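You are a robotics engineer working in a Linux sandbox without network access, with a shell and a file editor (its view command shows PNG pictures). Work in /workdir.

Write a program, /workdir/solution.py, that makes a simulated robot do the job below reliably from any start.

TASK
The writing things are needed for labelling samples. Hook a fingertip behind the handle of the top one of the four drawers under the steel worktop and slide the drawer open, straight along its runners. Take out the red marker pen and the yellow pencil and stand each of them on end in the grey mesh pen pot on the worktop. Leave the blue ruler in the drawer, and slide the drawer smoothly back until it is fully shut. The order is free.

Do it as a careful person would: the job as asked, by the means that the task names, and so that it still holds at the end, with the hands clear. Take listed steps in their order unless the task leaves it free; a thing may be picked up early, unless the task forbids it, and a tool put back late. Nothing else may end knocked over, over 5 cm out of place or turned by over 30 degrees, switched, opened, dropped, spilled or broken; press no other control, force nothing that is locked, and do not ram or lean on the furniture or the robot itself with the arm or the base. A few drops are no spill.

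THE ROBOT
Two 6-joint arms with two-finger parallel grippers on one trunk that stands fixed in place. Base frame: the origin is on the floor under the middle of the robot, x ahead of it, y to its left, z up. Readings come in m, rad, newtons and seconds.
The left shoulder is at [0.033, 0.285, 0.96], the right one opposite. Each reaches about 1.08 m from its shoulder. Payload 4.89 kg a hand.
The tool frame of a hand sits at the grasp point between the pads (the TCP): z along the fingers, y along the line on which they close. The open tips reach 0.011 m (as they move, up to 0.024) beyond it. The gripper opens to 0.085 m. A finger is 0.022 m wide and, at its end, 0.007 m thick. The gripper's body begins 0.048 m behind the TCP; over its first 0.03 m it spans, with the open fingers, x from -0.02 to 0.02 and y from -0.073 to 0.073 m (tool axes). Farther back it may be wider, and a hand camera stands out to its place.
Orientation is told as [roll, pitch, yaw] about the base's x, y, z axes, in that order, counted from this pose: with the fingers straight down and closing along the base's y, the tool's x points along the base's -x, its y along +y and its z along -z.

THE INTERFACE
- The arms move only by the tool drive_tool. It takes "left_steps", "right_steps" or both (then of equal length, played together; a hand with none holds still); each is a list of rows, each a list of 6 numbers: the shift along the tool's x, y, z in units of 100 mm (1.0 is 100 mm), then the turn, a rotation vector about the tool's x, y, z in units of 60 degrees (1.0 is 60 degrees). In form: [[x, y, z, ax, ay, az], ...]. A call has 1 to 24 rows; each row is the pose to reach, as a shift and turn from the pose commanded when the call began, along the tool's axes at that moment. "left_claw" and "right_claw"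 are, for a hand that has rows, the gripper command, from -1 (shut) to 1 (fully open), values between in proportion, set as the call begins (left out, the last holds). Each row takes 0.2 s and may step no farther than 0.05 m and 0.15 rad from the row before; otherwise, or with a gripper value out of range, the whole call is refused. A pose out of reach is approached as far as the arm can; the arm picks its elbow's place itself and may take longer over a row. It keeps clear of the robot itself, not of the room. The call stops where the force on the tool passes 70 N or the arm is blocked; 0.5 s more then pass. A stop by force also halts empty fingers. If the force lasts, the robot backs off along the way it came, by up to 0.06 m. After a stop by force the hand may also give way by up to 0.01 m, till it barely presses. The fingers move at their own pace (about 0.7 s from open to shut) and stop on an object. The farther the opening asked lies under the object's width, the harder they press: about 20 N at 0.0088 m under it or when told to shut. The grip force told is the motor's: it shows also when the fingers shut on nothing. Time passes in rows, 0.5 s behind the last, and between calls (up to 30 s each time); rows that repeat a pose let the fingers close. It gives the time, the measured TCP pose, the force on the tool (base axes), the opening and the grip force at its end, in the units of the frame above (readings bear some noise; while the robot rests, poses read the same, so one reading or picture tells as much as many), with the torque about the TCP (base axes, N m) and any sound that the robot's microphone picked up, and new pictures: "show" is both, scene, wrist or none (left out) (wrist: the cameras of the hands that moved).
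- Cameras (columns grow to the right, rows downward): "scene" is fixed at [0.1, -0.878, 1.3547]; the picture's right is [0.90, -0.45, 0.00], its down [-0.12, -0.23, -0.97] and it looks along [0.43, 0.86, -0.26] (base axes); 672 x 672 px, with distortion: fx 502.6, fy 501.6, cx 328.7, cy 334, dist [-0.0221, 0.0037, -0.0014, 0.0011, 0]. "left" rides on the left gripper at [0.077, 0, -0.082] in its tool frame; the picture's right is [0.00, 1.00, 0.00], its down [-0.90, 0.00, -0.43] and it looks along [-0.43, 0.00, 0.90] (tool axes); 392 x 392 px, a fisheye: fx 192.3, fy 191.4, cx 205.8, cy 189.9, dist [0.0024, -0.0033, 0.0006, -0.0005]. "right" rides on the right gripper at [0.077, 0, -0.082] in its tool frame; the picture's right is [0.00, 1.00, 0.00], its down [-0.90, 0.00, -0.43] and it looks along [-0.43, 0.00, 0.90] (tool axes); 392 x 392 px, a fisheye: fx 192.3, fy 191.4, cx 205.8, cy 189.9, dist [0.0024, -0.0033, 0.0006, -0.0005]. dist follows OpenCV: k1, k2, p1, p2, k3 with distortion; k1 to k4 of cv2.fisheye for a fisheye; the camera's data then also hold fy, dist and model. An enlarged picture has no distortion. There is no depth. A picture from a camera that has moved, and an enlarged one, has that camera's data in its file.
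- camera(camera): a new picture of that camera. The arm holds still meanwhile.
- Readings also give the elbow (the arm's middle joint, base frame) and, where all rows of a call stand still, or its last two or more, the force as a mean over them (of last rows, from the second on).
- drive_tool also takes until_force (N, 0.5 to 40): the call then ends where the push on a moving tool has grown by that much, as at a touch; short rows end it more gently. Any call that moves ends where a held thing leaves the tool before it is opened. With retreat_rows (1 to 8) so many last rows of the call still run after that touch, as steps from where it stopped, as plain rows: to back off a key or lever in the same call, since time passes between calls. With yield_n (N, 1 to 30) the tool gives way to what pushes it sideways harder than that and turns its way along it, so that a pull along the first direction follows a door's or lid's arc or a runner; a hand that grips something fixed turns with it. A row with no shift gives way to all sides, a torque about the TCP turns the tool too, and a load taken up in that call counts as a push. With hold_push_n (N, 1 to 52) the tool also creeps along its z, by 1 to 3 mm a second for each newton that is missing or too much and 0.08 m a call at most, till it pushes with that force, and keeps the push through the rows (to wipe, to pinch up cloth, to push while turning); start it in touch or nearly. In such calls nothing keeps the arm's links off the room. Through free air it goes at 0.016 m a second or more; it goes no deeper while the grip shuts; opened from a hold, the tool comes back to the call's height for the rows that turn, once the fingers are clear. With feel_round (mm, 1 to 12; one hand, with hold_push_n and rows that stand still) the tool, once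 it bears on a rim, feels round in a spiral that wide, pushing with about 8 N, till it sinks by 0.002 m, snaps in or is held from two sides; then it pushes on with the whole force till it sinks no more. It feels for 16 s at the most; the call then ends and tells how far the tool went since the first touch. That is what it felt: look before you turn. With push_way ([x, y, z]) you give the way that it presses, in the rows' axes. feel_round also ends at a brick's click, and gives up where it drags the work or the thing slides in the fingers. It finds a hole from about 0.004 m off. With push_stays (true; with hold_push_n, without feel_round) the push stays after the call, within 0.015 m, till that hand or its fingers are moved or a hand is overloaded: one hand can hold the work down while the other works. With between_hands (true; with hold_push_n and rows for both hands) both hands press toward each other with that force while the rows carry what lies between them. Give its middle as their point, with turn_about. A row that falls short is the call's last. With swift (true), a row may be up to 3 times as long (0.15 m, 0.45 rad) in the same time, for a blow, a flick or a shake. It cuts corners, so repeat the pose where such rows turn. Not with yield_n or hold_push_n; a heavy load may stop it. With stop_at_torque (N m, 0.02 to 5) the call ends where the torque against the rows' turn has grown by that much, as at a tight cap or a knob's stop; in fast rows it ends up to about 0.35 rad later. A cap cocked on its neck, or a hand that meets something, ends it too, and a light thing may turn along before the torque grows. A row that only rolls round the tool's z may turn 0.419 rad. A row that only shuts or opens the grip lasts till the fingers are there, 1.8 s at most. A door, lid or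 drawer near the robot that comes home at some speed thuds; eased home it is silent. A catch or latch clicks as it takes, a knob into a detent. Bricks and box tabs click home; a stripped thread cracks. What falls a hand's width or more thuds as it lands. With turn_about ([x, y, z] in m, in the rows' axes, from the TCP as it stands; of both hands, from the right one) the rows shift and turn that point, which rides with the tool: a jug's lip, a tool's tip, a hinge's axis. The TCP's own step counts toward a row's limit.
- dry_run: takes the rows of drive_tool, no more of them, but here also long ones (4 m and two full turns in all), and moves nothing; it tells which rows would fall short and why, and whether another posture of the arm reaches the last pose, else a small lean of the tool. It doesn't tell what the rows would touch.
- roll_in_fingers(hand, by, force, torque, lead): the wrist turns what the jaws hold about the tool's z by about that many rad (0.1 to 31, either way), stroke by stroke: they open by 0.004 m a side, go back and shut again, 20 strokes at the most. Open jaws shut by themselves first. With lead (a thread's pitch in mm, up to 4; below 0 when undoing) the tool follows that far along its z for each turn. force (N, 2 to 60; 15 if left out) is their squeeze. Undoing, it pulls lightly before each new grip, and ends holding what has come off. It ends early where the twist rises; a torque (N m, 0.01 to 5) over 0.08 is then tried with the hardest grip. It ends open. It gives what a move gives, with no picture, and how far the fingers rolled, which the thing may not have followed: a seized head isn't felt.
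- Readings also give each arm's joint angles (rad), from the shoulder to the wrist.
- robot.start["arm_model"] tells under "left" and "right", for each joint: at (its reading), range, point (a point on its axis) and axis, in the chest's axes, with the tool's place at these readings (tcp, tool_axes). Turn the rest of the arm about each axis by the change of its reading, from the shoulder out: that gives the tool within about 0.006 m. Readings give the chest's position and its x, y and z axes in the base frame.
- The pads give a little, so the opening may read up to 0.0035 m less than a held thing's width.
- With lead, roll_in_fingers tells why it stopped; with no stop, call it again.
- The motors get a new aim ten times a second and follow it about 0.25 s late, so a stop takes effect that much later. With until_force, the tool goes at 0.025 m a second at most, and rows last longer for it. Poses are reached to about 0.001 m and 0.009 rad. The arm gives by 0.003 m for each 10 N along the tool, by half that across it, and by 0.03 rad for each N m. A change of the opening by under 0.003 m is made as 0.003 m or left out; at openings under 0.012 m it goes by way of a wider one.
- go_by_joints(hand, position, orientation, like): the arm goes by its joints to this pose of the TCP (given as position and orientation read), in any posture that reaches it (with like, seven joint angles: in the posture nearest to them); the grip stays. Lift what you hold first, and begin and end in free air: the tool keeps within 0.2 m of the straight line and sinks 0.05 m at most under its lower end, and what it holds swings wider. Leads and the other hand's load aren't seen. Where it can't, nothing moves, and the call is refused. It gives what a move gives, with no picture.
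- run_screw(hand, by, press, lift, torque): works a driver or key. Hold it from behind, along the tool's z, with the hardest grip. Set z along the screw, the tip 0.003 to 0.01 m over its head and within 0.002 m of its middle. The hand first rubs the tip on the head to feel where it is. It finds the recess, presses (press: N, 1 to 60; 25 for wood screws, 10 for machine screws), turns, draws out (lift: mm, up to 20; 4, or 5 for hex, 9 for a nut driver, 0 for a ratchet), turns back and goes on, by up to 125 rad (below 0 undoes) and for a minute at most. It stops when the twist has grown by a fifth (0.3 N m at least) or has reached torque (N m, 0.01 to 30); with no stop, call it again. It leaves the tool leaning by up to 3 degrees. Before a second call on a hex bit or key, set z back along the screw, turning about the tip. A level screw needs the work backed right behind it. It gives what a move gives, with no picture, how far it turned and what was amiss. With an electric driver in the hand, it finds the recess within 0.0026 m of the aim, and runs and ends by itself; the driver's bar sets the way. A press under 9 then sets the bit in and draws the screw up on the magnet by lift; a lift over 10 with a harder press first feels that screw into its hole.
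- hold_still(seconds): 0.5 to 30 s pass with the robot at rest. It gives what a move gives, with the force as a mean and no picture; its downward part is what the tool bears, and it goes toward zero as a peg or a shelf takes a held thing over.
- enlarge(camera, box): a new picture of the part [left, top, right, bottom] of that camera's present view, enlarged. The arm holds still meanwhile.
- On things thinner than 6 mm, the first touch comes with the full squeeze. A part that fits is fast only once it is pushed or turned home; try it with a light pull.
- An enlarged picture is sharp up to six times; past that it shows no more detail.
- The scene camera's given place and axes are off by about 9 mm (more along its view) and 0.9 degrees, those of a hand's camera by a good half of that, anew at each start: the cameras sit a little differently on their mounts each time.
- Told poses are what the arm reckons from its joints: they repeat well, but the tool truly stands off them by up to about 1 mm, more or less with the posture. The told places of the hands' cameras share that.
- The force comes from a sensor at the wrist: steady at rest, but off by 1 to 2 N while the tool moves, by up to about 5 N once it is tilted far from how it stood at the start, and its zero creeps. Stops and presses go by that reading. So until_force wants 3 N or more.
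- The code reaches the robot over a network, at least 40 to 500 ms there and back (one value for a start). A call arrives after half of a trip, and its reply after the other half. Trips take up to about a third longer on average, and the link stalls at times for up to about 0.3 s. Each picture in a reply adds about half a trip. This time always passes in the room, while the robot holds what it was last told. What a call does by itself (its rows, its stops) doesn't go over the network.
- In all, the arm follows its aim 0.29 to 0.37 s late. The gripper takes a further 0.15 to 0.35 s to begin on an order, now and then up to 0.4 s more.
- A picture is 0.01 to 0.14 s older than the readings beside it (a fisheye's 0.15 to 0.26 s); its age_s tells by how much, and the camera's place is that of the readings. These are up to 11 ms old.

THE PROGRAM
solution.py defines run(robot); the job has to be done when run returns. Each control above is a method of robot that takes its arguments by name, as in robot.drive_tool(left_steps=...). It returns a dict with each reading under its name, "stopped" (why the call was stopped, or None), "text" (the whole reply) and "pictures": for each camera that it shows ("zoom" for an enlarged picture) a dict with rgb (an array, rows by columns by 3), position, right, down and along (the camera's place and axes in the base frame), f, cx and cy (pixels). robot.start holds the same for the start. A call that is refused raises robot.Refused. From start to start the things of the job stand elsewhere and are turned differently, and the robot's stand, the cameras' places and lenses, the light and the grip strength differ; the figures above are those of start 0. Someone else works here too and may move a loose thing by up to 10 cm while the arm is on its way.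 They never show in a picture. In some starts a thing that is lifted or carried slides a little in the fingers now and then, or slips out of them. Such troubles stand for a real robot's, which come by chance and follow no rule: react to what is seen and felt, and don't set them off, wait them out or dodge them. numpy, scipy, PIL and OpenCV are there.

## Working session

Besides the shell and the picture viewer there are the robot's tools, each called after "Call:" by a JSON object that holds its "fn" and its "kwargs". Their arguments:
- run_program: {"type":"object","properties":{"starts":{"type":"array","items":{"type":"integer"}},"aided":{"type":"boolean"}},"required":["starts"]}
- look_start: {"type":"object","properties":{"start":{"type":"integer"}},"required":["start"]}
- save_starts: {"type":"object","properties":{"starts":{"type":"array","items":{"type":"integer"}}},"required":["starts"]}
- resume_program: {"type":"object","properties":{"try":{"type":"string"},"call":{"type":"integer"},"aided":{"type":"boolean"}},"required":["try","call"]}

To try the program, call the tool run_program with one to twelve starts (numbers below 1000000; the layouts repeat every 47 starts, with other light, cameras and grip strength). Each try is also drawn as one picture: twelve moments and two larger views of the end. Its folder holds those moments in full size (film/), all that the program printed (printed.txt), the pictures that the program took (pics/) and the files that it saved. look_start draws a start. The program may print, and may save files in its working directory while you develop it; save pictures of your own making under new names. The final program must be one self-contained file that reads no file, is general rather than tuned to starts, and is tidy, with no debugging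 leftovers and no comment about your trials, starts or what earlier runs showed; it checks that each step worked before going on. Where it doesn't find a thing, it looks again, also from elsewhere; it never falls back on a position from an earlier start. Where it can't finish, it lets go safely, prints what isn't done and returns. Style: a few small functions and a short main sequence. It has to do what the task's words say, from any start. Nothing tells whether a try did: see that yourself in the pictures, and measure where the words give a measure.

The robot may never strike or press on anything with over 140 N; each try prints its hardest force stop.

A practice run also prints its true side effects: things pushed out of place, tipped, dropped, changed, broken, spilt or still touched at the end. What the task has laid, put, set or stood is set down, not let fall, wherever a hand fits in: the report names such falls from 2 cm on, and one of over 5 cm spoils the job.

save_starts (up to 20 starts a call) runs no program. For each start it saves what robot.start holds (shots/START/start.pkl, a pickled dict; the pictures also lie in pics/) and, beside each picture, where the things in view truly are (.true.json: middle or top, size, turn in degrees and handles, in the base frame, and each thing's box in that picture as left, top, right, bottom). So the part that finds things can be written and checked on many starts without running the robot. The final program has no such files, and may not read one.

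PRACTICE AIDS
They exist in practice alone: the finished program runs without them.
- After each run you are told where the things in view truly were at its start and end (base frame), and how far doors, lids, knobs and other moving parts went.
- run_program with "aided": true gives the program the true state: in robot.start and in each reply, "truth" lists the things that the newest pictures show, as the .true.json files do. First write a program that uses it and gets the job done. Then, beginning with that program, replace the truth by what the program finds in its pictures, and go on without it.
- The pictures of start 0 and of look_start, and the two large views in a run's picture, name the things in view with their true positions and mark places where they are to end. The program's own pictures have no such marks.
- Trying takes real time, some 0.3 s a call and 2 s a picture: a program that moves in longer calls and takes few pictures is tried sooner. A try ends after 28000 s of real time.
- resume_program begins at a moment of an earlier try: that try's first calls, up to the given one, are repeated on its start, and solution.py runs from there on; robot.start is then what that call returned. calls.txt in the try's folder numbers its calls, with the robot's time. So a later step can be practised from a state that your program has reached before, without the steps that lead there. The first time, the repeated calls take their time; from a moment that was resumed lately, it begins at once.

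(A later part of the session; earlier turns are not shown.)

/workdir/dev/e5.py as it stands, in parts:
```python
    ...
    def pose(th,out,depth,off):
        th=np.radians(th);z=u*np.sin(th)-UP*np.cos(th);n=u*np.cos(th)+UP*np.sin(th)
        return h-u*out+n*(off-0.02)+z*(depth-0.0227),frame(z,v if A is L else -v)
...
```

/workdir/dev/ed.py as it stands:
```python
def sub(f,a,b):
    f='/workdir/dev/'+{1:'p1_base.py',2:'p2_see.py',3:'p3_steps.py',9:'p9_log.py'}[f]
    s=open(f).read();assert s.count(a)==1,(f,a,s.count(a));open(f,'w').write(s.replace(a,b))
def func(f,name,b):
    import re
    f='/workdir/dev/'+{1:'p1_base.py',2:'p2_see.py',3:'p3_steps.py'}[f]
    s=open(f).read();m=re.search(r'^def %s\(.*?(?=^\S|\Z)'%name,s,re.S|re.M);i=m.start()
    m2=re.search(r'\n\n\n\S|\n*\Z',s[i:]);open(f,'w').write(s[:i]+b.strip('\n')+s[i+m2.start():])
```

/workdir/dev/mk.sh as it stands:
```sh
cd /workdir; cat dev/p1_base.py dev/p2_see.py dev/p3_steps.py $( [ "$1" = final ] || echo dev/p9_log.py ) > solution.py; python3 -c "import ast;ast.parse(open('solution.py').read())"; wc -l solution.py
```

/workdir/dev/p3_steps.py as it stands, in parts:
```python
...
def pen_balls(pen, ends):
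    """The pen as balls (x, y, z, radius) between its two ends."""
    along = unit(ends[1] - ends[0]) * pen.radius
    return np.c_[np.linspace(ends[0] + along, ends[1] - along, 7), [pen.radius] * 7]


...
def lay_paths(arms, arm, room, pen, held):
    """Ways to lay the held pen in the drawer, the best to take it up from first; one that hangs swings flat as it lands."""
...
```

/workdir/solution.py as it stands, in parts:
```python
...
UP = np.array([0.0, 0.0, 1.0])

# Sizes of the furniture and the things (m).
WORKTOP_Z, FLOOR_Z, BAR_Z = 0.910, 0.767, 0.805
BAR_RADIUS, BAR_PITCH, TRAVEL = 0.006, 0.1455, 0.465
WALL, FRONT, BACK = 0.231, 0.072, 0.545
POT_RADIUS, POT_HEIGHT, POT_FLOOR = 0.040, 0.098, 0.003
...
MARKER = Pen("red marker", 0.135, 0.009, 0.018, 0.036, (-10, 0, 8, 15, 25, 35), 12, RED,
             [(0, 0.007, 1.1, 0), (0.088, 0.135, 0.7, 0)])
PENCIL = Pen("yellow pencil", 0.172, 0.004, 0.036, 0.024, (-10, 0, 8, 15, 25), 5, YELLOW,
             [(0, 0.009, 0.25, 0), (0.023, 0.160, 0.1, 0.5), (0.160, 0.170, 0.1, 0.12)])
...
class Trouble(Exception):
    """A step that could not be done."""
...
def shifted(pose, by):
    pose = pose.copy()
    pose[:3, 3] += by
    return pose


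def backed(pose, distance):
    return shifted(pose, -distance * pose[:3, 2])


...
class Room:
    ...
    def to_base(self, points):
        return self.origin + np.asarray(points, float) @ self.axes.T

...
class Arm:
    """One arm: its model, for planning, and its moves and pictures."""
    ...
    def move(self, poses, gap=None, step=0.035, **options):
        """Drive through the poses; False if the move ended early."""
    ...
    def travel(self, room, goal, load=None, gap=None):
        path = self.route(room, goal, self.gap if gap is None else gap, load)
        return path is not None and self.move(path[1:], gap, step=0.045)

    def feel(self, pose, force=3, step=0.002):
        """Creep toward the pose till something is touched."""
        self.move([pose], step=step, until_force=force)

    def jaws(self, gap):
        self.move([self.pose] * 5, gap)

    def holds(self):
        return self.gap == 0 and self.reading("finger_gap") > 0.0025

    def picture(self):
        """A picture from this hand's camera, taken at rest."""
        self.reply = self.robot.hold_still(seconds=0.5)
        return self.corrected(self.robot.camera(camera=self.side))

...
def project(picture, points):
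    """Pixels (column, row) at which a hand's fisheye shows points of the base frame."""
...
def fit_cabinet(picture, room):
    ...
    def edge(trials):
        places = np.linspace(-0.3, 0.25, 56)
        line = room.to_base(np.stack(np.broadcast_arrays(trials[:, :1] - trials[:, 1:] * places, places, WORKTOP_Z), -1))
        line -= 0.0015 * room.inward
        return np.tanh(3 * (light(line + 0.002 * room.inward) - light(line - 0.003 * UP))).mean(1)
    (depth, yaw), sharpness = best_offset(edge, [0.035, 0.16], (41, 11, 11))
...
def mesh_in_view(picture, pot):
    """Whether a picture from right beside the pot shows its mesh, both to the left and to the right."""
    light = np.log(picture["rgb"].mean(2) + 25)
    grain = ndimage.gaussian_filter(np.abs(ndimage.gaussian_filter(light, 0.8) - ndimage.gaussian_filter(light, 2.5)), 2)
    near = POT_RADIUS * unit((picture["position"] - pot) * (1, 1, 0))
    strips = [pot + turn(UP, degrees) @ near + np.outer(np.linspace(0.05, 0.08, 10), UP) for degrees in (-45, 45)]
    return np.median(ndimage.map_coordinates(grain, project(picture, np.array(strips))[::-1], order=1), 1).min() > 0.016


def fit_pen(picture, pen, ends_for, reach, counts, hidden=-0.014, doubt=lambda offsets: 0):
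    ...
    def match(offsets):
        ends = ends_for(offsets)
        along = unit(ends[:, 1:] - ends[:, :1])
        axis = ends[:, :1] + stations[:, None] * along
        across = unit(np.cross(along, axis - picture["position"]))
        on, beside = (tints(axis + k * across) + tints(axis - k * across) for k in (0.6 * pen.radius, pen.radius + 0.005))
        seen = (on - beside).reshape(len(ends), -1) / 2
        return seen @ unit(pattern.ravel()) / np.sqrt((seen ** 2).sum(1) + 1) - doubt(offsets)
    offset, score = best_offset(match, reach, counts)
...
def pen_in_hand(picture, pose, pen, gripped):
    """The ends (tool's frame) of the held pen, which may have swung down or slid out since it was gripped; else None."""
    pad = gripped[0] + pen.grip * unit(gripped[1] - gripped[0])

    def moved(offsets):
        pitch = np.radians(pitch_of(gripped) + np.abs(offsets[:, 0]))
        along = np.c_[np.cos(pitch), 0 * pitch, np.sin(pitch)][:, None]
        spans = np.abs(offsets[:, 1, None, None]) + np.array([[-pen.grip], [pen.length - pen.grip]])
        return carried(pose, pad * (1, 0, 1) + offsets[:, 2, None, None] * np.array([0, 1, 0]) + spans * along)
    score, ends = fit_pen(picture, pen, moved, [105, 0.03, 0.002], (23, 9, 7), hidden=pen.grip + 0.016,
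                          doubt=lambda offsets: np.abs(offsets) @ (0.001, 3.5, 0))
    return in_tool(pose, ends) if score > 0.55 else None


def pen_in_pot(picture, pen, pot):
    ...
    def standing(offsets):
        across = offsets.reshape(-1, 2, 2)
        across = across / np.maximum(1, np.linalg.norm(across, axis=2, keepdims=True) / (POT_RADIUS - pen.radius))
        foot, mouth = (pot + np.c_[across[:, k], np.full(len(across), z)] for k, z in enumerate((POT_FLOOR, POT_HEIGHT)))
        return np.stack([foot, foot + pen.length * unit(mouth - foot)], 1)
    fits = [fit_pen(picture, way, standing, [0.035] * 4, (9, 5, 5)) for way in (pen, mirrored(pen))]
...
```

```bash
cd /workdir; cat dev/p3_steps.py
```

```text
# ---------------------------------------------------------------- looking round

def locate_cabinet(arms):
    """Find the drawers roughly from afar, if need be from other places, and then exactly from close by."""
    pictures, nothing = [arm.corrected(arm.robot.start) for arm in arms], Room((3.0, 0.0), 0.0)
    for slope, aside, ahead in ((55, 0.25, 0.3), (45, 0.4, 0.0), (60, 0.2, 0.6), (35, 0.3, 0.15)):
        rough = find_cabinet(pictures)
        if rough is not None:
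            take_turn(arms, None, rough)
            picture = look_at(arms, rough, rough.to_base([0, 0, 0.85]), (slope, 45, 35), 0.32)
            room = picture and fit_cabinet(picture, rough)
            if room:
                return room
        for arm in arms:
            arm.travel(rough or nothing, make_pose([0.42, aside * arm.sign, 1.27], [ahead, 0, -1], [-1, 0, 0]))
        pictures = [arm.picture() for arm in arms]
    raise Trouble("the drawers were not found")


def locate_pot(arms, room, swivel=0):
    """Look for the pot, first where it last stood, and return a picture that shows it."""
    views = [(room.to_base([0.2, aside, 0.95]), 0.42) for aside in (-0.24, -0.05, -0.4, 0.15)]
    if room.pot is not None:
        views.insert(0, (room.pot + 0.08 * UP, 0.27))
    for target, distance in views:
        picture = look_at(arms, room, target, (45, 35, 25), distance, swivel)
        pot = picture and find_pot(picture, target, 0.75 * distance)
        if pot is not None:
            room.pot = pot
            return picture
    raise Trouble("the pot was not found")


def locate_pen(arms, room, pen):
    """The ends of the pen, looked for all over the drawer and then, in case it fell there, on the worktop."""
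    views = [(room.drawer_middle(), (75, 65, 55), 0.40)]
    views += [(room.to_base([-0.03, aside, FLOOR_Z]), (50, 40, 60), 0.32) for aside in (0.1, -0.1)]
    views += [(room.to_base([0.2, aside, WORKTOP_Z]), (60, 50, 40), 0.40) for aside in (0.0, -0.3)]
    for target, slopes, distance in views:
        picture = look_at(arms, room, target, slopes, distance)
        ends = picture and find_pen(picture, room, pen, target[2])
        if ends is not None:
            return ends
    raise Trouble("it was not found")


# ---------------------------------------------------------------- the drawer

def hook_pose(room, out, gap, facing, off=0.0065, depth=0.016):
    """One fingertip lies behind the bar, `off` from its axis and `depth` past it; under the worktop it leans more."""
    z = turn(room.left, -np.interp(out, [0.05, 0.2], [45, 20])) @ -UP
    behind = np.cross(z, room.left)
    position = room.to_base([-out, 0, BAR_Z]) + behind * (off - gap / 2) + z * (depth - fingertip(gap))
    return make_pose(position, z, facing * room.left)


def plan_pull(arms, room, gap):
    """The longest pull (arm, facing, places of the drawer) that the robot's own beam and joints allow, or None."""
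    for out in np.arange(TRAVEL, room.opening + 0.025, -0.01):
        places = room.opening + (out - room.opening) * (1 - np.cos(np.linspace(0, np.pi, 24))) / 2
        options = []
        for arm, facing in itertools.product(arms, (1, -1)):
            path = [hook_pose(room, place, gap, facing, depth=depth) for depth in (0.016, -0.1) for place in places]
            clearance, slack = arm.assess(room, np.array(path), gap, drawer=False)
            if clearance > 0.003 and slack > 0.05 and room.to_base([-out, 0, 0])[0] > BEAM_X + gap + 0.025:
                options.append((slack, (arm, facing, places)))
        if options:
            return best_of(options, max)
    return None


def pull_drawer(arms, room, gap, plan):
    """Hook the handle with the fingers this far apart and pull; True if the drawer still drags at the end."""
    arm, facing, places = plan
    above, near, behind = (hook_pose(room, room.opening, gap, facing, 0.012, depth) for depth in (-0.07, -0.015, 0.016))
    take_turn(arms, arm, room)
    if not arm.travel(room, above, gap=gap):
        return False
    if not (arm.move([near]) and arm.move([behind], step=0.004, until_force=6)):
        arm.move([above])
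        return False
    arm.move([hook_pose(room, place, gap, facing) for place in places], step=0.045)
    drag = arm.reading("wrist_force") @ room.inward
    room.opening = places[-1] - (arm.pose - hook_pose(room, places[-1], gap, facing))[:3, 3] @ room.inward
    arm.move([hook_pose(room, room.opening, gap, facing, 0.011, depth) for depth in (0.016, -0.11)], step=0.02)
    return drag - arm.reading("wrist_force") @ room.inward > 2


def open_drawer(arms, room):
    """Pull the drawer as far out as there is room for, at the last with the fingers nearer together."""
    for _ in range(3):
        plans = ((gap, plan_pull(arms, room, gap)) for gap in (OPEN, 0.035))
        if all(pull_drawer(arms, room, gap, plan) for gap, plan in plans if plan) and room.opening > 0.2:
            return
        if room.opening > 0:
            shut_drawer(arms, room)
    raise Trouble("the drawer did not come along")


def push_pose(room, out, depth=0.014):
    """The side of the shut fingers lies against the bar, the drawer being `out`."""
    z = turn(room.left, -np.interp(out, [0.05, 0.2], [32, 18])) @ -UP
    position = room.to_base([-out, 0, BAR_Z]) - np.cross(z, room.left) * (BAR_RADIUS + 0.011)
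    return make_pose(position + z * (depth - fingertip(0)), z, -room.inward)


def shut_drawer(arms, room):
    """Push the drawer in, easing off toward the end, till it stands against its stop."""
    for choice in (max, max, min, max):
        start = room.opening + 0.014
        places = 0.02 + max(start - 0.02, 0) * (1 + np.cos(np.linspace(0.12, np.pi - 0.25, 24))) / 2
        push = [push_pose(room, place) for place in places]
        above = push_pose(room, start, depth=-0.10)
        ease = [np.multiply(arm.assess(room, np.array([above] + push), 0, drawer=False), (20, 1)).min() for arm in arms]
        arm = best_of(zip(ease, arms), choice)
        take_turn(arms, arm, room)
        if not (arm.travel(room, above, gap=0) and arm.move([push_pose(room, start)], step=0.02)):
            continue
        if arm.move(push, step=0.045):
            arm.feel(push_pose(room, -0.012), force=10)
        room.opening = max(0.0, (push_pose(room, 0) - arm.pose)[:3, 3] @ room.inward)
        at_stop = arm.reply["stopped"] and room.opening < 0.008
        arm.move([push_pose(room, room.opening + 0.03), push_pose(room, room.opening + 0.05, depth=-0.12)])
        if at_stop:
            room.opening = 0.0
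            return
    raise Trouble("the drawer was not felt at its stop")


# ---------------------------------------------------------------- the pens

def pen_balls(pen, ends):
    """The pen as balls (x, y, z, radius) between its two ends."""
    along = unit(ends[1] - ends[0]) * pen.radius
    return np.c_[np.linspace(ends[0] + along, ends[1] - along, 7), [pen.radius] * 7]


def grasp_pose(pen, ends, pitch, roll):
    """The grip near the pen's first end, with the tips just off the ground, and how far they pass its axis."""
    along = unit(ends[1] - ends[0])
    pose = make_pose(ends[0] + pen.grip * along, -UP, along)
    pose[:3, :3] = pose[:3, :3] @ turn([1, 0, 0], roll) @ turn([0, 1, 0], pitch)
    drop = np.abs(pose[2, :3]) @ [0.011, pen.jaws / 2 + 0.007, fingertip(pen.jaws)]
    back = (drop + 0.001 - pen.radius) / -pose[2, 2]
    return backed(pose, back), fingertip(pen.jaws) + 0.011 * np.tan(np.radians(abs(pitch))) - back


def lift_path(room, grasp, ends):
    """Up and, out of the drawer, first away from its walls and from under the worktop."""
    place = room.to_cabinet(np.vstack([ends, grasp[:3, 3]]))
    away = np.zeros(3)
    if place[0, 2] < WORKTOP_Z:
        away[0] = min(0, -0.03 - place[:, 0].max()) + max(0, FRONT + 0.02 - room.opening - place[:, 0].min())
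        away[1] = min(0, WALL - 0.03 - place[:, 1].max()) + max(0, 0.03 - WALL - place[:, 1].min())
    raised = shifted(grasp, 0.028 * UP + room.axes @ away)
    return [grasp, shifted(grasp, 0.028 * UP), raised, shifted(raised, max(0.95 - place[0, 2], 0.04) * UP)]


def stand_pose(held, foot, heading, lean):
    """The pose that stands the held pen with its lower end at `foot`, leaning toward the heading."""
    sideways = np.cross(UP, heading)
    down = turn(sideways, lean) @ -UP
    pose = make_pose(foot, np.cross(down, sideways), down)
    pose[:3, :3] = pose[:3, :3] @ turn([0, 1, 0], pitch_of(held))
    return shifted(pose, -pose[:3, :3] @ held[1])


def stand_path(room, pen, held, heading, lean, spot=0.0):
    """Poses from which the pot is seen beside the pen, over the pot, down in it, and drawn back from it."""
    slant = np.tan(np.radians(lean))
    foot = room.pot + spot + (POT_FLOOR + pen.radius * abs(slant)) * UP - heading * POT_HEIGHT / 2 * slant
    down = stand_pose(held, foot, heading, lean)
    sight = view_pose(room.pot + (room.pot_top - 0.045) * UP + 0.08 * np.cross(UP, heading), heading, 45, 0.27)
    return [sight, shifted(down, (room.pot_top + 0.016) * UP), down, backed(down, 0.08)]


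def plan_stand(arm, room, pen, held):
    """The best (cost, heading, lean) with which this arm can stand the held pen in the pot, or None."""
    outward = unit((room.pot - arm.shoulder) * (1, 1, 0))
    options = []
    for swivel, lean in itertools.product((0, -20, 20), (-6, 0, 5, 12, 18)):
        heading = turn(UP, swivel) @ outward
        path = np.array(stand_path(room, pen, held, heading, lean))
        clearance, slack = arm.assess(room, path, pen.jaws, pot=False)
        if clearance > 0.008 and slack > 0:
            slope = np.degrees(np.arcsin(-path[2, 2, 2]))
            cost = abs(lean - pen.lean) / 10 + abs(swivel) / 60 + max(0, 20 - slope) / 15
            options.append((cost + max(0, 0.03 - clearance) * 60 + max(0, 0.4 - slack) * 5, heading, lean))
    return min(options, key=lambda option: option[0], default=None)


def grasp_options(arms, room, pen, ends, missed=()):
    """Ways (cost, (arm, ends in order, pitch, roll)) to take the pen, away from places where it was missed."""
    options = []
    for arm, pitch in itertools.product(arms, pen.pitches):
        stand = plan_stand(arm, room, pen, in_tool(grasp_pose(pen, ends, pitch, 0)[0], ends))
        for turned, roll in itertools.product((ends, ends[::-1]), (0, -4, 4, -8, 8, -14, 14)):
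            grasp, bite = grasp_pose(pen, turned, pitch, roll)
            misses = sum(np.linalg.norm(turned[0] - place) < 0.02 for place in missed)
            if bite < 0.2 * pen.radius or misses > 1:
                continue
            down = arm.assess(room, path_through([backed(grasp, 0.10), grasp], 0.015), pen.jaws)
            up = arm.assess(room, path_through(lift_path(room, grasp, turned), 0.02), 2 * pen.radius)
            clearance, slack = np.minimum(down, up)
            if clearance > 0.003 and slack > 0:
                cost = (abs(pitch) / 10 + abs(roll) / 3) * PENCIL.radius / pen.radius + 2 * misses
                cost += max(0, 0.012 - clearance) * 300 + max(0, 0.4 - slack) * 5
                options.append((cost + (stand[0] if stand else 20), (arm, turned, pitch, roll)))
    return options


def nudge_pose(edge, toward, lean, facing):
    """The shut fingers lean `toward` a side, and the lowest edge of their tips is at `edge`."""
    z = turn(np.cross(UP, toward), lean) @ -UP
    lowest = 0.011 * np.cross(np.cross(UP, toward), -z)
    return make_pose(edge - lowest - fingertip(0) * z, z, facing * toward)


def plan_nudge(arms, room, pen, ends):
    """The best (arm, poses) to draw the pen toward the drawer's middle, sideways or lengthwise; or None."""
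    middle = room.drawer_middle() if ends[0, 2] < WORKTOP_Z else room.to_base([0.15, 0, 0])
    home = unit((middle - ends.mean(0)) * (1, 1, 0))
    near, far = sorted(ends, key=lambda end: -end @ home)
    along = unit(near - far)
    sideways = unit(home - along * (home @ along))
    holds = list(itertools.product([sideways], (0.25, 0.5, 0.75), (0.016, 0.008, 0, -0.005, -0.011, -0.017, -0.022)))
    holds += [(along, part, -pen.radius) for part in (0.07, 0.15, 0.25)]
    options = []
    for arm, (way, part, behind), lean, facing in itertools.product(arms, holds, (12, 25, 40, 52, 62), (1, -1)):
        edge = near + part * (far - near) - pen.radius * UP - (pen.radius + behind) * way
        down = nudge_pose(edge, unit(way + 2 * unit((middle - edge) * (1, 1, 0))), lean, facing)
        over, drawn = shifted(down, (2 * pen.radius + 0.006) * UP), shifted(down, 0.08 * way)
        poses = [backed(over, 0.09), over, down, drawn, backed(shifted(drawn, 0.01 * UP), 0.12)]
        clearance, slack = arm.assess(room, path_through(poses, 0.02), 0)
        if clearance > 0.003 and slack > 0.05:
            cost = lean / 30 - 150 * behind + abs(part - 0.5) - 8 * way @ home - 5 * min(slack, 0.4)
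            options.append((cost, (arm, poses)))
    return best_of(options)


def nudge_pen(arms, room, pen, ends):
    """Draw a pen that can't be gripped where it lies into the open, with the fingertips behind it or on it."""
    plan = plan_nudge(arms, room, pen, ends)
    if plan is None:
        raise Trouble("it lies out of reach")
    arm, (above, over, down, drawn, clear) = plan
    take_turn(arms, arm, room)
    if arm.travel(room, above, gap=0):
        if arm.move([over], step=0.005, until_force=4):
            arm.feel(shifted(down, -0.002 * UP))
            arm.move([shifted(pose, max(0.002, arm.pose[2, 3] - down[2, 3] - 0.001) * UP) for pose in (down, drawn)],
                     step=0.004, until_force=15)
        arm.move([backed(shifted(arm.pose, 0.01 * UP), 0.12)])


def take_pen(arms, room, pen, plan):
    """Go over the pen, look once more, grip and lift it. Returns it and its ends in the tool's frame, or None."""
    arm, ends, pitch, roll = plan
    level, leeway = (FLOOR_Z, 0.004) if ends[0, 2] < WORKTOP_Z else (WORKTOP_Z, 0.009)  # up there it may lie on cloth
    take_turn(arms, arm, room)
    if not arm.travel(room, backed(grasp_pose(pen, ends, pitch, roll)[0], 0.10), gap=pen.jaws):
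        return None
    seen = find_pen(arm.picture(), room, pen, level)
    if seen is not None and (seen[1] - seen[0]) @ (ends[1] - ends[0]) < 0:
        pen, seen = mirrored(pen), seen[::-1]
    if seen is None or np.linalg.norm(seen - ends, axis=1).max() > 0.015:
        return None
    grasp = grasp_pose(pen, seen, pitch, roll)[0]
    if arm.move([backed(grasp, 0.06), backed(grasp, 0.025)], step=0.02):
        arm.feel(backed(grasp, -0.004))
    if arm.pose[2, 3] > grasp[2, 3] + leeway:
        arm.move([backed(grasp, 0.10)])
        return None
    arm.move([shifted(arm.pose, 0.001 * UP)])
    arm.jaws(0)
    gripped, lift = in_tool(arm.pose, seen), lift_path(room, arm.pose, seen)[1:]
    if not arm.move(lift, step=0.02):
        arm.move([pose for pose in lift[:-1] if pose[2, 3] > arm.pose[2, 3] - 0.005] + lift[-1:], step=0.02)
    return (pen, gripped) if arm.holds() else None


def firmly_held(arm, picture, pen, gripped, leeway=0.045):
    """The pen's ends in the tool's frame, if it still sits about as it was gripped; else None."""
    held = pen_in_hand(picture, arm.pose, pen, gripped) if arm.holds() else None
    return held if held is not None and np.linalg.norm(held - gripped, axis=1).max() < leeway else None


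def free_spot(picture, room, heading):
    """The offset from the pot's middle that keeps farthest from the marker, if that stands there."""
    marker = pen_in_pot(picture, MARKER, room.pot) if room.pot_top > POT_HEIGHT else None
    if marker is None:
        return np.zeros(3)
    spots = [0.021 * np.sin(angle) * np.cross(UP, heading) + 0.012 * np.cos(angle) * heading
             for angle in np.radians(range(0, 360, 30))]
    return max(spots, key=lambda spot: np.linalg.norm((np.linspace(*marker) - room.pot - spot)[:, :2], axis=1).min())


def stand_pen(arm, room, pen, gripped):
    """Carry the held pen to the pot, lower it to the floor there and, if pen and pot are as they should be, let go."""
    held, lowered = firmly_held(arm, arm.picture(), pen, gripped, leeway=0.02), False
    for _ in range(4):
        plan = held is not None and plan_stand(arm, room, pen, held)
        if not plan or not arm.travel(room, stand_path(room, pen, held, *plan[1:])[0], pen_balls(pen, held)):
            return
        picture = arm.picture()
        pot, held = find_pot(picture, room.pot, 0.14), firmly_held(arm, picture, pen, gripped)
        if pot is None or held is None:
            return
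        moved, room.pot = np.linalg.norm(pot - room.pot) > 0.03, pot
        aim = *plan[1:], free_spot(picture, room, plan[1])
        if moved or not arm.travel(room, stand_path(room, pen, held, *aim)[1], pen_balls(pen, held)):
            continue
        held = firmly_held(arm, arm.picture(), pen, gripped)
        if held is None:
            return
        _, over, down, _ = stand_path(room, pen, held, *aim)
        arm.move([over], step=0.01)
        arm.feel(shifted(down, -0.006 * UP), step=0.005)
        landed = arm.pose[2, 3] < down[2, 3] + 0.015 and (lowered or mesh_in_view(arm.picture(), pot))
        if landed or not arm.holds():
            arm.jaws(pen.jaws)
            arm.move([backed(arm.pose, 0.08)], step=0.01)
            return
        lowered = True
        arm.move([over], step=0.02)


def lay_paths(arms, arm, room, pen, held):
    """Ways to lay the held pen in the drawer, the best to take it up from first; one that hangs swings flat as it lands."""
    pitch = np.clip(pitch_of(held), 0, 35)
    droop = np.radians(pitch_of(held) - pitch)
    options = []
    for aside, yaw in itertools.product((0, -0.08, 0.08), range(0, 360, 45)):
        along = turn(UP, yaw) @ room.inward
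        ends = room.drawer_middle() + aside * room.left + pen.radius * UP + np.outer((-0.5, 0.5), pen.length * along)
        down = grasp_pose(pen, ends, pitch, 0)[0]
        near = shifted(down, pen.length * (along * (1 - np.cos(droop)) + np.sin(droop) * UP) + 0.025 * UP)
        poses = [shifted(near, 0.1 * UP), near, down]
        clearance, slack = arm.assess(room, path_through([*poses, backed(down, 0.1)]), pen.jaws)
        if clearance > 0.005 and slack > 0:
            regrasp = min((cost for cost, _ in grasp_options(arms, room, pen, ends)), default=30)
            options.append((regrasp + 5 * abs(aside) - 50 * min(clearance, 0.02) - 5 * min(slack, 0.4), poses))
    return [poses for _, poses in sorted(options, key=lambda option: option[0])]


def lay_pen(arms, arm, room, pen, gripped):
    """Lay a held pen down in the open part of the drawer, to take it up anew."""
    held = pen_in_hand(arm.picture(), arm.pose, pen, gripped)
    held = gripped if held is None else held
    for above, near, down in lay_paths(arms, arm, room, pen, held):
        if arm.holds() and arm.travel(room, above, pen_balls(pen, held)):
            arm.move([near], step=0.02)
            arm.feel(down, force=5, step=0.005)
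            arm.jaws(pen.jaws)
            arm.move([backed(arm.pose, 0.1)], step=0.02)
    if arm.holds():
        raise Trouble("it could not be laid down")


def pot_pen(arms, room, pen):
    """Bring one pen into the pot, starting over whenever it is missed, slips or sits badly."""
    missed = []
    for _ in range(10):
        ends = locate_pen(arms, room, pen)
        plan = best_of(grasp_options(arms, room, pen, ends, missed))
        if plan is None:
            nudge_pen(arms, room, pen, ends)
            continue
        arm, hold = plan[0], take_pen(arms, room, pen, plan)
        if hold is None:
            missed.append(plan[1][0])
            continue
        stand_pen(arm, room, *hold)
        if arm.holds():
            lay_pen(arms, arm, room, *hold)
            locate_pot(arms, room)
        elif any(pen_in_pot(locate_pot(arms, room, swivel), pen, room.pot) is not None for swivel in (0, -25)):
            room.pot_top = max(room.pot_top, pen.length + 0.005)
            return
    raise Trouble("it got away too often")


# ---------------------------------------------------------------- the job

def run(robot):
    arms = [Arm(robot, "left"), Arm(robot, "right")]

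    def attempt(name, step, *args):
        try:
            if any(arm.holds() for arm in arms):
                raise Trouble("a hand is not free")
            return step(arms, *args) or True
        except (Trouble, robot.Refused) as trouble:
            print(f"Not done: {name} ({trouble}).")

    room = attempt("the whole job", locate_cabinet)
    if room is None:
        return
    if attempt("the whole job", locate_pot, room) and attempt("the whole job", open_drawer, room):
        for pen in (MARKER, PENCIL):
            attempt(f"standing the {pen.name} in the pot", pot_pen, room, pen)
        attempt("shutting the drawer", shut_drawer, room)
    attempt("moving the hands clear", take_turn, None, room)
```

```bash
cd /workdir; cat dev/p9_log.py; cat dev/summ.py; cat dev/ed.py; sh dev/mk.sh final; awk 'length > 120 {print FILENAME": "FNR": "length}' solution.py; python3 -m pyflakes solution.py 2>&1 | head; for n in BACK WALL FRONT BAR_RADIUS TRAVEL POT_FLOOR CAMERA; do echo $n $(grep -c "\b$n\b" solution.py); done; ls
```

```text
import pickle as _pickle, sys as _sys, time as _time
class _Log:
    def __init__(s): s.lines=[]; s.pics=[]; s.n=0; s.known={}; s.T={}; s.scores=[]
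    def attach(s,robot): s.robot=robot; s.start=robot.start; s.Refused=robot.Refused; s.last=robot.start; s.t0=_time.time()
    def say(s,*a): s.lines.append('      # '+' '.join(str(x) for x in a))
    def __getattr__(s,name):
        def call(**kw):
            s.n+=1
            if s.n>450 or _time.time()-s.t0>1200: raise SystemExit('call cap')
            r=getattr(s.robot,name)(**kw)
            f=_sys._getframe(1);who=[]
            while f and f.f_code.co_name not in('run','_run'): who.append(f.f_code.co_name);f=f.f_back
            who='<'.join(w for w in who if w not in('move','picture','attempt','pot_pen','<genexpr>','<listcomp>'))
            line='%3d %s %s'%(s.n,name,who)
            if 'left_position' in r: s.last=r
            if name=='hold_still': return r
            if name=='drive_tool':
                side='left' if 'left_steps' in kw else 'right'
                line+=' %s n=%d t=%.1f p=%s F=%s gap=%.4f'%(side,len(kw[side+'_steps']),r['time'],r[side+'_position'],r[side+'_wrist_force'],r[side+'_finger_gap'])
                if r['stopped']: line+=' STOP '+r['stopped'][:90]
                for k in r:
                    if 'reach' in k or 'heard' in k or 'short' in k: line+=' !!%s %s'%(k,r[k])
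            if r.get('pictures'):
                s.T={t['name']:t for t in r.get('truth') or []}
                for c,p in r['pictures'].items(): s.pics.append(dict(n=s.n,who=who,kw=kw,pic=p,truth=r.get('truth'),state={k:v for k,v in s.last.items() if k.startswith(('left_','right_','time'))}))
                for t in s.T.values():
                    if t['name'] in('pen pot','marker pen','pencil') and s.known.get(t['name'])!=(t['centre'],t['yaw'],t['tilt']):
                        s.known[t['name']]=(t['centre'],t['yaw'],t['tilt']);line+=' [%s %s yaw %s z %s]'%(t['name'],t['centre'],t['yaw'],t['foot_top_z'])
            s.lines.append(line)
            return r
        return call
LOG=_Log()
def _short(x):
    if isinstance(x,np.ndarray): return np.round(x,4).tolist() if x.size<10 else 'pose'
    if isinstance(x,dict): return 'pic'
    if isinstance(x,Pen): return 'pen'
    if isinstance(x,(tuple,list)): return [_short(y) for y in x]
    if isinstance(x,Arm): return x.side
    if isinstance(x,Room): return [_short(x.origin),round(float(np.degrees(x.yaw)),2)]
    if isinstance(x,(float,np.floating)): return round(float(x),4)
    return x
def _trace(name):
    f=globals().get(name)
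    if f is None: return
    def g(*a,**k):
        if name=='take_pen': LOG.say('plan',_short(a[3]))
        LOG.scores=[];r=f(*a,**k);pens=[x for x in a if isinstance(x,Pen)];extra=''
        if name.startswith(('find_','pen_in','fit_cab')):
            if LOG.scores: extra=' score '+(' '.join('%.2f'%v for v in LOG.scores) if name=='fit_cabinet' else '%.2f'%max(LOG.scores))
            t=LOG.T.get('pen pot' if name=='find_pot' else 'none' if not pens else 'marker pen' if pens[0].name==MARKER.name else 'pencil')
            if t and name=='pen_in_hand':
                c=in_tool(a[1],np.array([t['centre']]))[0];extra+=' TRUEMOVE %s'%np.round((c-a[3].mean(0))*1000).tolist()
                if r is not None: extra+=' SEENMOVE %s'%np.round((r.mean(0)-a[3].mean(0))*1000).tolist()
            elif t and r is not None: extra+=' ERR %.0f'%(1000*np.linalg.norm((r.reshape(-1,3).mean(0)-t['centre'])[:2]))
        LOG.say(name,[x.name for x in pens],'->',str(_short(r))[:200]+extra);return r
    g.__code__=g.__code__.replace(co_name='move');globals()[name]=g
_bo=best_offset
def best_offset(*a,**k):
    r=_bo(*a,**k);LOG.scores.append(r[1]);return r
for _n in 'mount_error find_cabinet fit_cabinet find_pot find_pen take_pen stand_pen pull_drawer shut_drawer pen_in_hand pen_in_pot nudge_pen lay_pen plan_nudge free_spot mesh_in_view'.split(): _trace(_n)
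_run=run
def run(robot):
    LOG.attach(robot)
    try: _run(LOG)
    finally:
        open('log.txt','w').write('\n'.join(LOG.lines)+'\n');_pickle.dump(LOG.pics,open('pics.pkl','wb'))
import sys,re,glob,os
# one line a run: the sequence of steps with the weakest scores
for r in sorted(glob.glob('/workdir/runs/'+sys.argv[1]),key=lambda r:(r.split('/')[-1][:3],int(r.split('start')[-1]))):
    if not os.path.exists(r+'/log.txt'): print(r,'no log');continue
    L=open(r+'/log.txt').read().split('\n');out=[];who='';n=0;t=0;low={}
    for l in L:
        if l[:3].strip().isdigit():
            n=int(l[:3]);m=re.search(r' t=([\d.]+)',l);t=m.group(1) if m else t
            if 'STOP' in l and 'feel' not in l: out.append('STOP@%d'%n)
            for m in re.findall(r'!!(\w+) (\w+)',l):
                if m[1]!='click': out.append('%s:%s@%d'%(m[0][-6:],m[1],n))
        m=re.match(r"\s+# (\w+) \[(.*?)\] -> (.*)",l)
        if not m: continue
        f,p,rest=m.groups();p={'':'',"'red marker'":'M',"'yellow pencil'":'P'}[p];none=rest.startswith(('None','False'))
        s=re.search(r'score ([\d.-]+)',rest);e=re.search(r'ERR (\d+)',rest)
        if s and not none: low[f]=min(low.get(f,1),float(s.group(1)))
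        if e and int(e.group(1))>10: out.append('%s%s-err%s@%d'%(f,p,e.group(1),n))
        if f in('find_cabinet','fit_cabinet','find_pot','find_pen','pen_in_hand','pen_in_pot','plan_nudge','pull_drawer','take_pen','mesh_in_view') and none: out.append('no-%s%s%s@%d'%(f,p,'(%s)'%s.group(1) if s else '',n))
        elif f in('take_pen','nudge_pen','lay_pen','stand_pen'): out.append(f[:-4]+p)
        m=re.search(r'TRUEMOVE (\[.*?\])',rest)
        if m and max(map(abs,eval(m.group(1))))>6: out.append('slid%s@%d'%(str([int(v) for v in eval(m.group(1))]).replace(' ',''),n))
    pr=open(r+'/printed.txt').read() if os.path.exists(r+'/printed.txt') else ''
    print(os.path.basename(r),'n=%d t=%s'%(n,t),' '.join(out[:45]),'|',' '.join('%s=%.2f'%(k.split('_')[-1] if k!='pen_in_pot' else 'inpot',v) for k,v in low.items()),'|',' '.join(re.findall('Not done.*',pr)))
def sub(f,a,b):
    f='/workdir/dev/'+{1:'p1_base.py',2:'p2_see.py',3:'p3_steps.py',9:'p9_log.py'}[f]
    s=open(f).read();assert s.count(a)==1,(f,a,s.count(a));open(f,'w').write(s.replace(a,b))
def func(f,name,b):
    import re
    f='/workdir/dev/'+{1:'p1_base.py',2:'p2_see.py',3:'p3_steps.py'}[f]
    s=open(f).read();m=re.search(r'^def %s\(.*?(?=^\S|\Z)'%name,s,re.S|re.M);i=m.start()
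    m2=re.search(r'\n\n\n\S|\n*\Z',s[i:]);open(f,'w').write(s[:i]+b.strip('\n')+s[i+m2.start():])
918 solution.py
solution.py: 406: 121
solution.py: 445: 121
solution.py: 462: 122
solution.py: 492: 121
solution.py: 510: 121
solution.py: 844: 124
python3.13: No module named pyflakes
BACK 1
WALL 5
FRONT 5
BAR_RADIUS 2
TRAVEL 2
POT_FLOOR 3
CAMERA 2
dev
pics
runs
shots
solution.py
start0
```

```bash
cd /workdir; cp -r dev dev_backup_1230 2>/dev/null; mv dev_backup_1230 /tmp/; cat > /tmp/e1.py <<'EOF'
exec(open('/workdir/dev/ed.py').read())
sub(1,"WALL, FRONT, BACK = 0.231, 0.072, 0.545","WALL, FRONT = 0.231, 0.072")
sub(1,"# Sizes of the furniture and the things (m).","# Sizes of the furniture and the things (m). WALL and FRONT are the inner faces of the shut drawer.")
sub(2,"""        places = np.linspace(-0.3, 0.25, 56)
        line = room.to_base(np.stack(np.broadcast_arrays(trials[:, :1] - trials[:, 1:] * places, places, WORKTOP_Z), -1))
        line -= 0.0015 * room.inward
""","""        places = np.linspace(-0.3, 0.25, 56)
        depths = trials[:, :1] - trials[:, 1:] * places - 0.0015
        line = room.to_base(np.stack(np.broadcast_arrays(depths, places, WORKTOP_Z), -1))
""")
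sub(2,"""    grain = ndimage.gaussian_filter(np.abs(ndimage.gaussian_filter(light, 0.8) - ndimage.gaussian_filter(light, 2.5)), 2)
""","""    detail = ndimage.gaussian_filter(light, 0.8) - ndimage.gaussian_filter(light, 2.5)
    grain = ndimage.gaussian_filter(np.abs(detail), 2)
""")
sub(2,"""    return np.median(ndimage.map_coordinates(grain, project(picture, np.array(strips))[::-1], order=1), 1).min() > 0.016
""","""    seen = ndimage.map_coordinates(grain, project(picture, np.array(strips))[::-1], order=1)
    return np.median(seen, 1).min() > 0.016
""")
sub(2,"""        on, beside = (tints(axis + k * across) + tints(axis - k * across) for k in (0.6 * pen.radius, pen.radius + 0.005))
""","""        on, beside = (tints(axis + k * across) + tints(axis - k * across)
                      for k in (0.6 * pen.radius, pen.radius + 0.005))
""")
sub(2,"""        on, beside = (tints""","""        on, beside = (tints""")
sub(2,"""        across = offsets.reshape(-1, 2, 2)
        across = across / np.maximum(1, np.linalg.norm(across, axis=2, keepdims=True) / (POT_RADIUS - pen.radius))
        foot, mouth = (pot + np.c_[across[:, k], np.full(len(across), z)] for k, z in enumerate((POT_FLOOR, POT_HEIGHT)))
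""","""        aside = offsets.reshape(-1, 2, 2)
        aside = aside / np.maximum(1, np.linalg.norm(aside, axis=2, keepdims=True) / (POT_RADIUS - pen.radius))
        foot, mouth = (pot + np.c_[aside[:, k], np.full(len(aside), z)] for k, z in enumerate((POT_FLOOR, POT_HEIGHT)))
""")
sub(3,'''    """Ways to lay the held pen in the drawer, the best to take it up from first; one that hangs swings flat as it lands."""''',
'''    """Ways to lay the held pen in the drawer, the best for a new grip first; one that hangs swings flat as it lands."""''')
func(3,'lay_pen','''
def let_go(arm, pen):
    arm.jaws(pen.jaws)
    arm.move([backed(arm.pose, 0.1)], step=0.02)


def lay_pen(arms, arm, room, pen, gripped):
    """Lay a held pen down to take it up anew: in the open part of the drawer, or else on what lies right under it."""
    held = pen_in_hand(arm.picture(), arm.pose, pen, gripped)
    held = gripped if held is None else held
    for above, near, down in lay_paths(arms, arm, room, pen, held):
        if arm.holds() and arm.travel(room, above, pen_balls(pen, held)):
            arm.move([near], step=0.02)
            arm.feel(down, force=5, step=0.005)
            let_go(arm, pen)
    if arm.holds():
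        arm.feel(shifted(arm.pose, (FLOOR_Z - arm.pose[2, 3]) * UP), force=5, step=0.005)
        if not arm.reply["stopped"]:
            raise Trouble("it could not be laid down")
        let_go(arm, pen)
''')
func(3,'run','''
def attempt(name, step, arms, *args):
    """Do a step and return its result, or True if it has none; if it fails, say what isn't done and return None."""
    try:
        if any(arm.holds() for arm in arms):
            raise Trouble("a hand is not free")
        return step(arms, *args) or True
    except (Trouble, arms[0].robot.Refused) as trouble:
        print(f"Not done: {name} ({trouble}).")
        return None


def run(robot):
    arms = [Arm(robot, "left"), Arm(robot, "right")]
    job = "opening the drawer and standing the pens in the pot"
    room = attempt(job, locate_cabinet, arms)
    if room is None:
        return
    if attempt(job, locate_pot, arms, room) and attempt(job, open_drawer, arms, room):
        for pen in (MARKER, PENCIL):
            attempt(f"standing the {pen.name} in the pot", pot_pen, arms, room, pen)
        attempt("shutting the drawer", shut_drawer, arms, room)
    attempt("moving the hands clear", take_turn, arms, None, room)
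''')
EOF
python3 /tmp/e1.py; tail -c 300 dev/p3_steps.py | cat -A | tail -3; sh dev/mk.sh final; awk 'length > 120 {print FILENAME": "FNR": "length}' solution.py
```

```text
            attempt(f"standing the {pen.name} in the pot", pot_pen, arms, room, pen)$
        attempt("shutting the drawer", shut_drawer, arms, room)$
    attempt("moving the hands clear", take_turn, arms, None, room)$
931 solution.py
solution.py: 495: 121
```

```bash
cd /workdir; sed -n 488,500p solution.py; cat > /tmp/e2.py <<'EOF'
exec(open('/workdir/dev/ed.py').read())
sub(2,'''    """The ends (tool's frame) of the held pen, which may have swung down or slid out since it was gripped; else None."""''','''    """The ends (tool's frame) of the held pen, which may have swung down or slid since it was gripped; else None."""''')
EOF
python3 /tmp/e2.py; sh dev/mk.sh final; awk 'length > 120 {print FILENAME": "FNR": "length}' solution.py; sh dev/mk.sh
```

```text
            centre = middle + (shift + offsets[:, :1]) * along + offsets[:, 1:2] * np.cross(UP, along)
            return centre[:, None] + along[:, None] * [[-pen.length / 2], [pen.length / 2]]
        fits.append(fit_pen(picture, pen, lying, [0.035, 0.003, 0.15], (11, 7, 7)))
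    return best_of([fit for fit in fits if fit[0] > 0.6], max)


def pen_in_hand(picture, pose, pen, gripped):
    """The ends (tool's frame) of the held pen, which may have swung down or slid out since it was gripped; else None."""
    pad = gripped[0] + pen.grip * unit(gripped[1] - gripped[0])

    def moved(offsets):
        pitch = np.radians(pitch_of(gripped) + np.abs(offsets[:, 0]))
        along = np.c_[np.cos(pitch), 0 * pitch, np.sin(pitch)][:, None]
931 solution.py
998 solution.py
```

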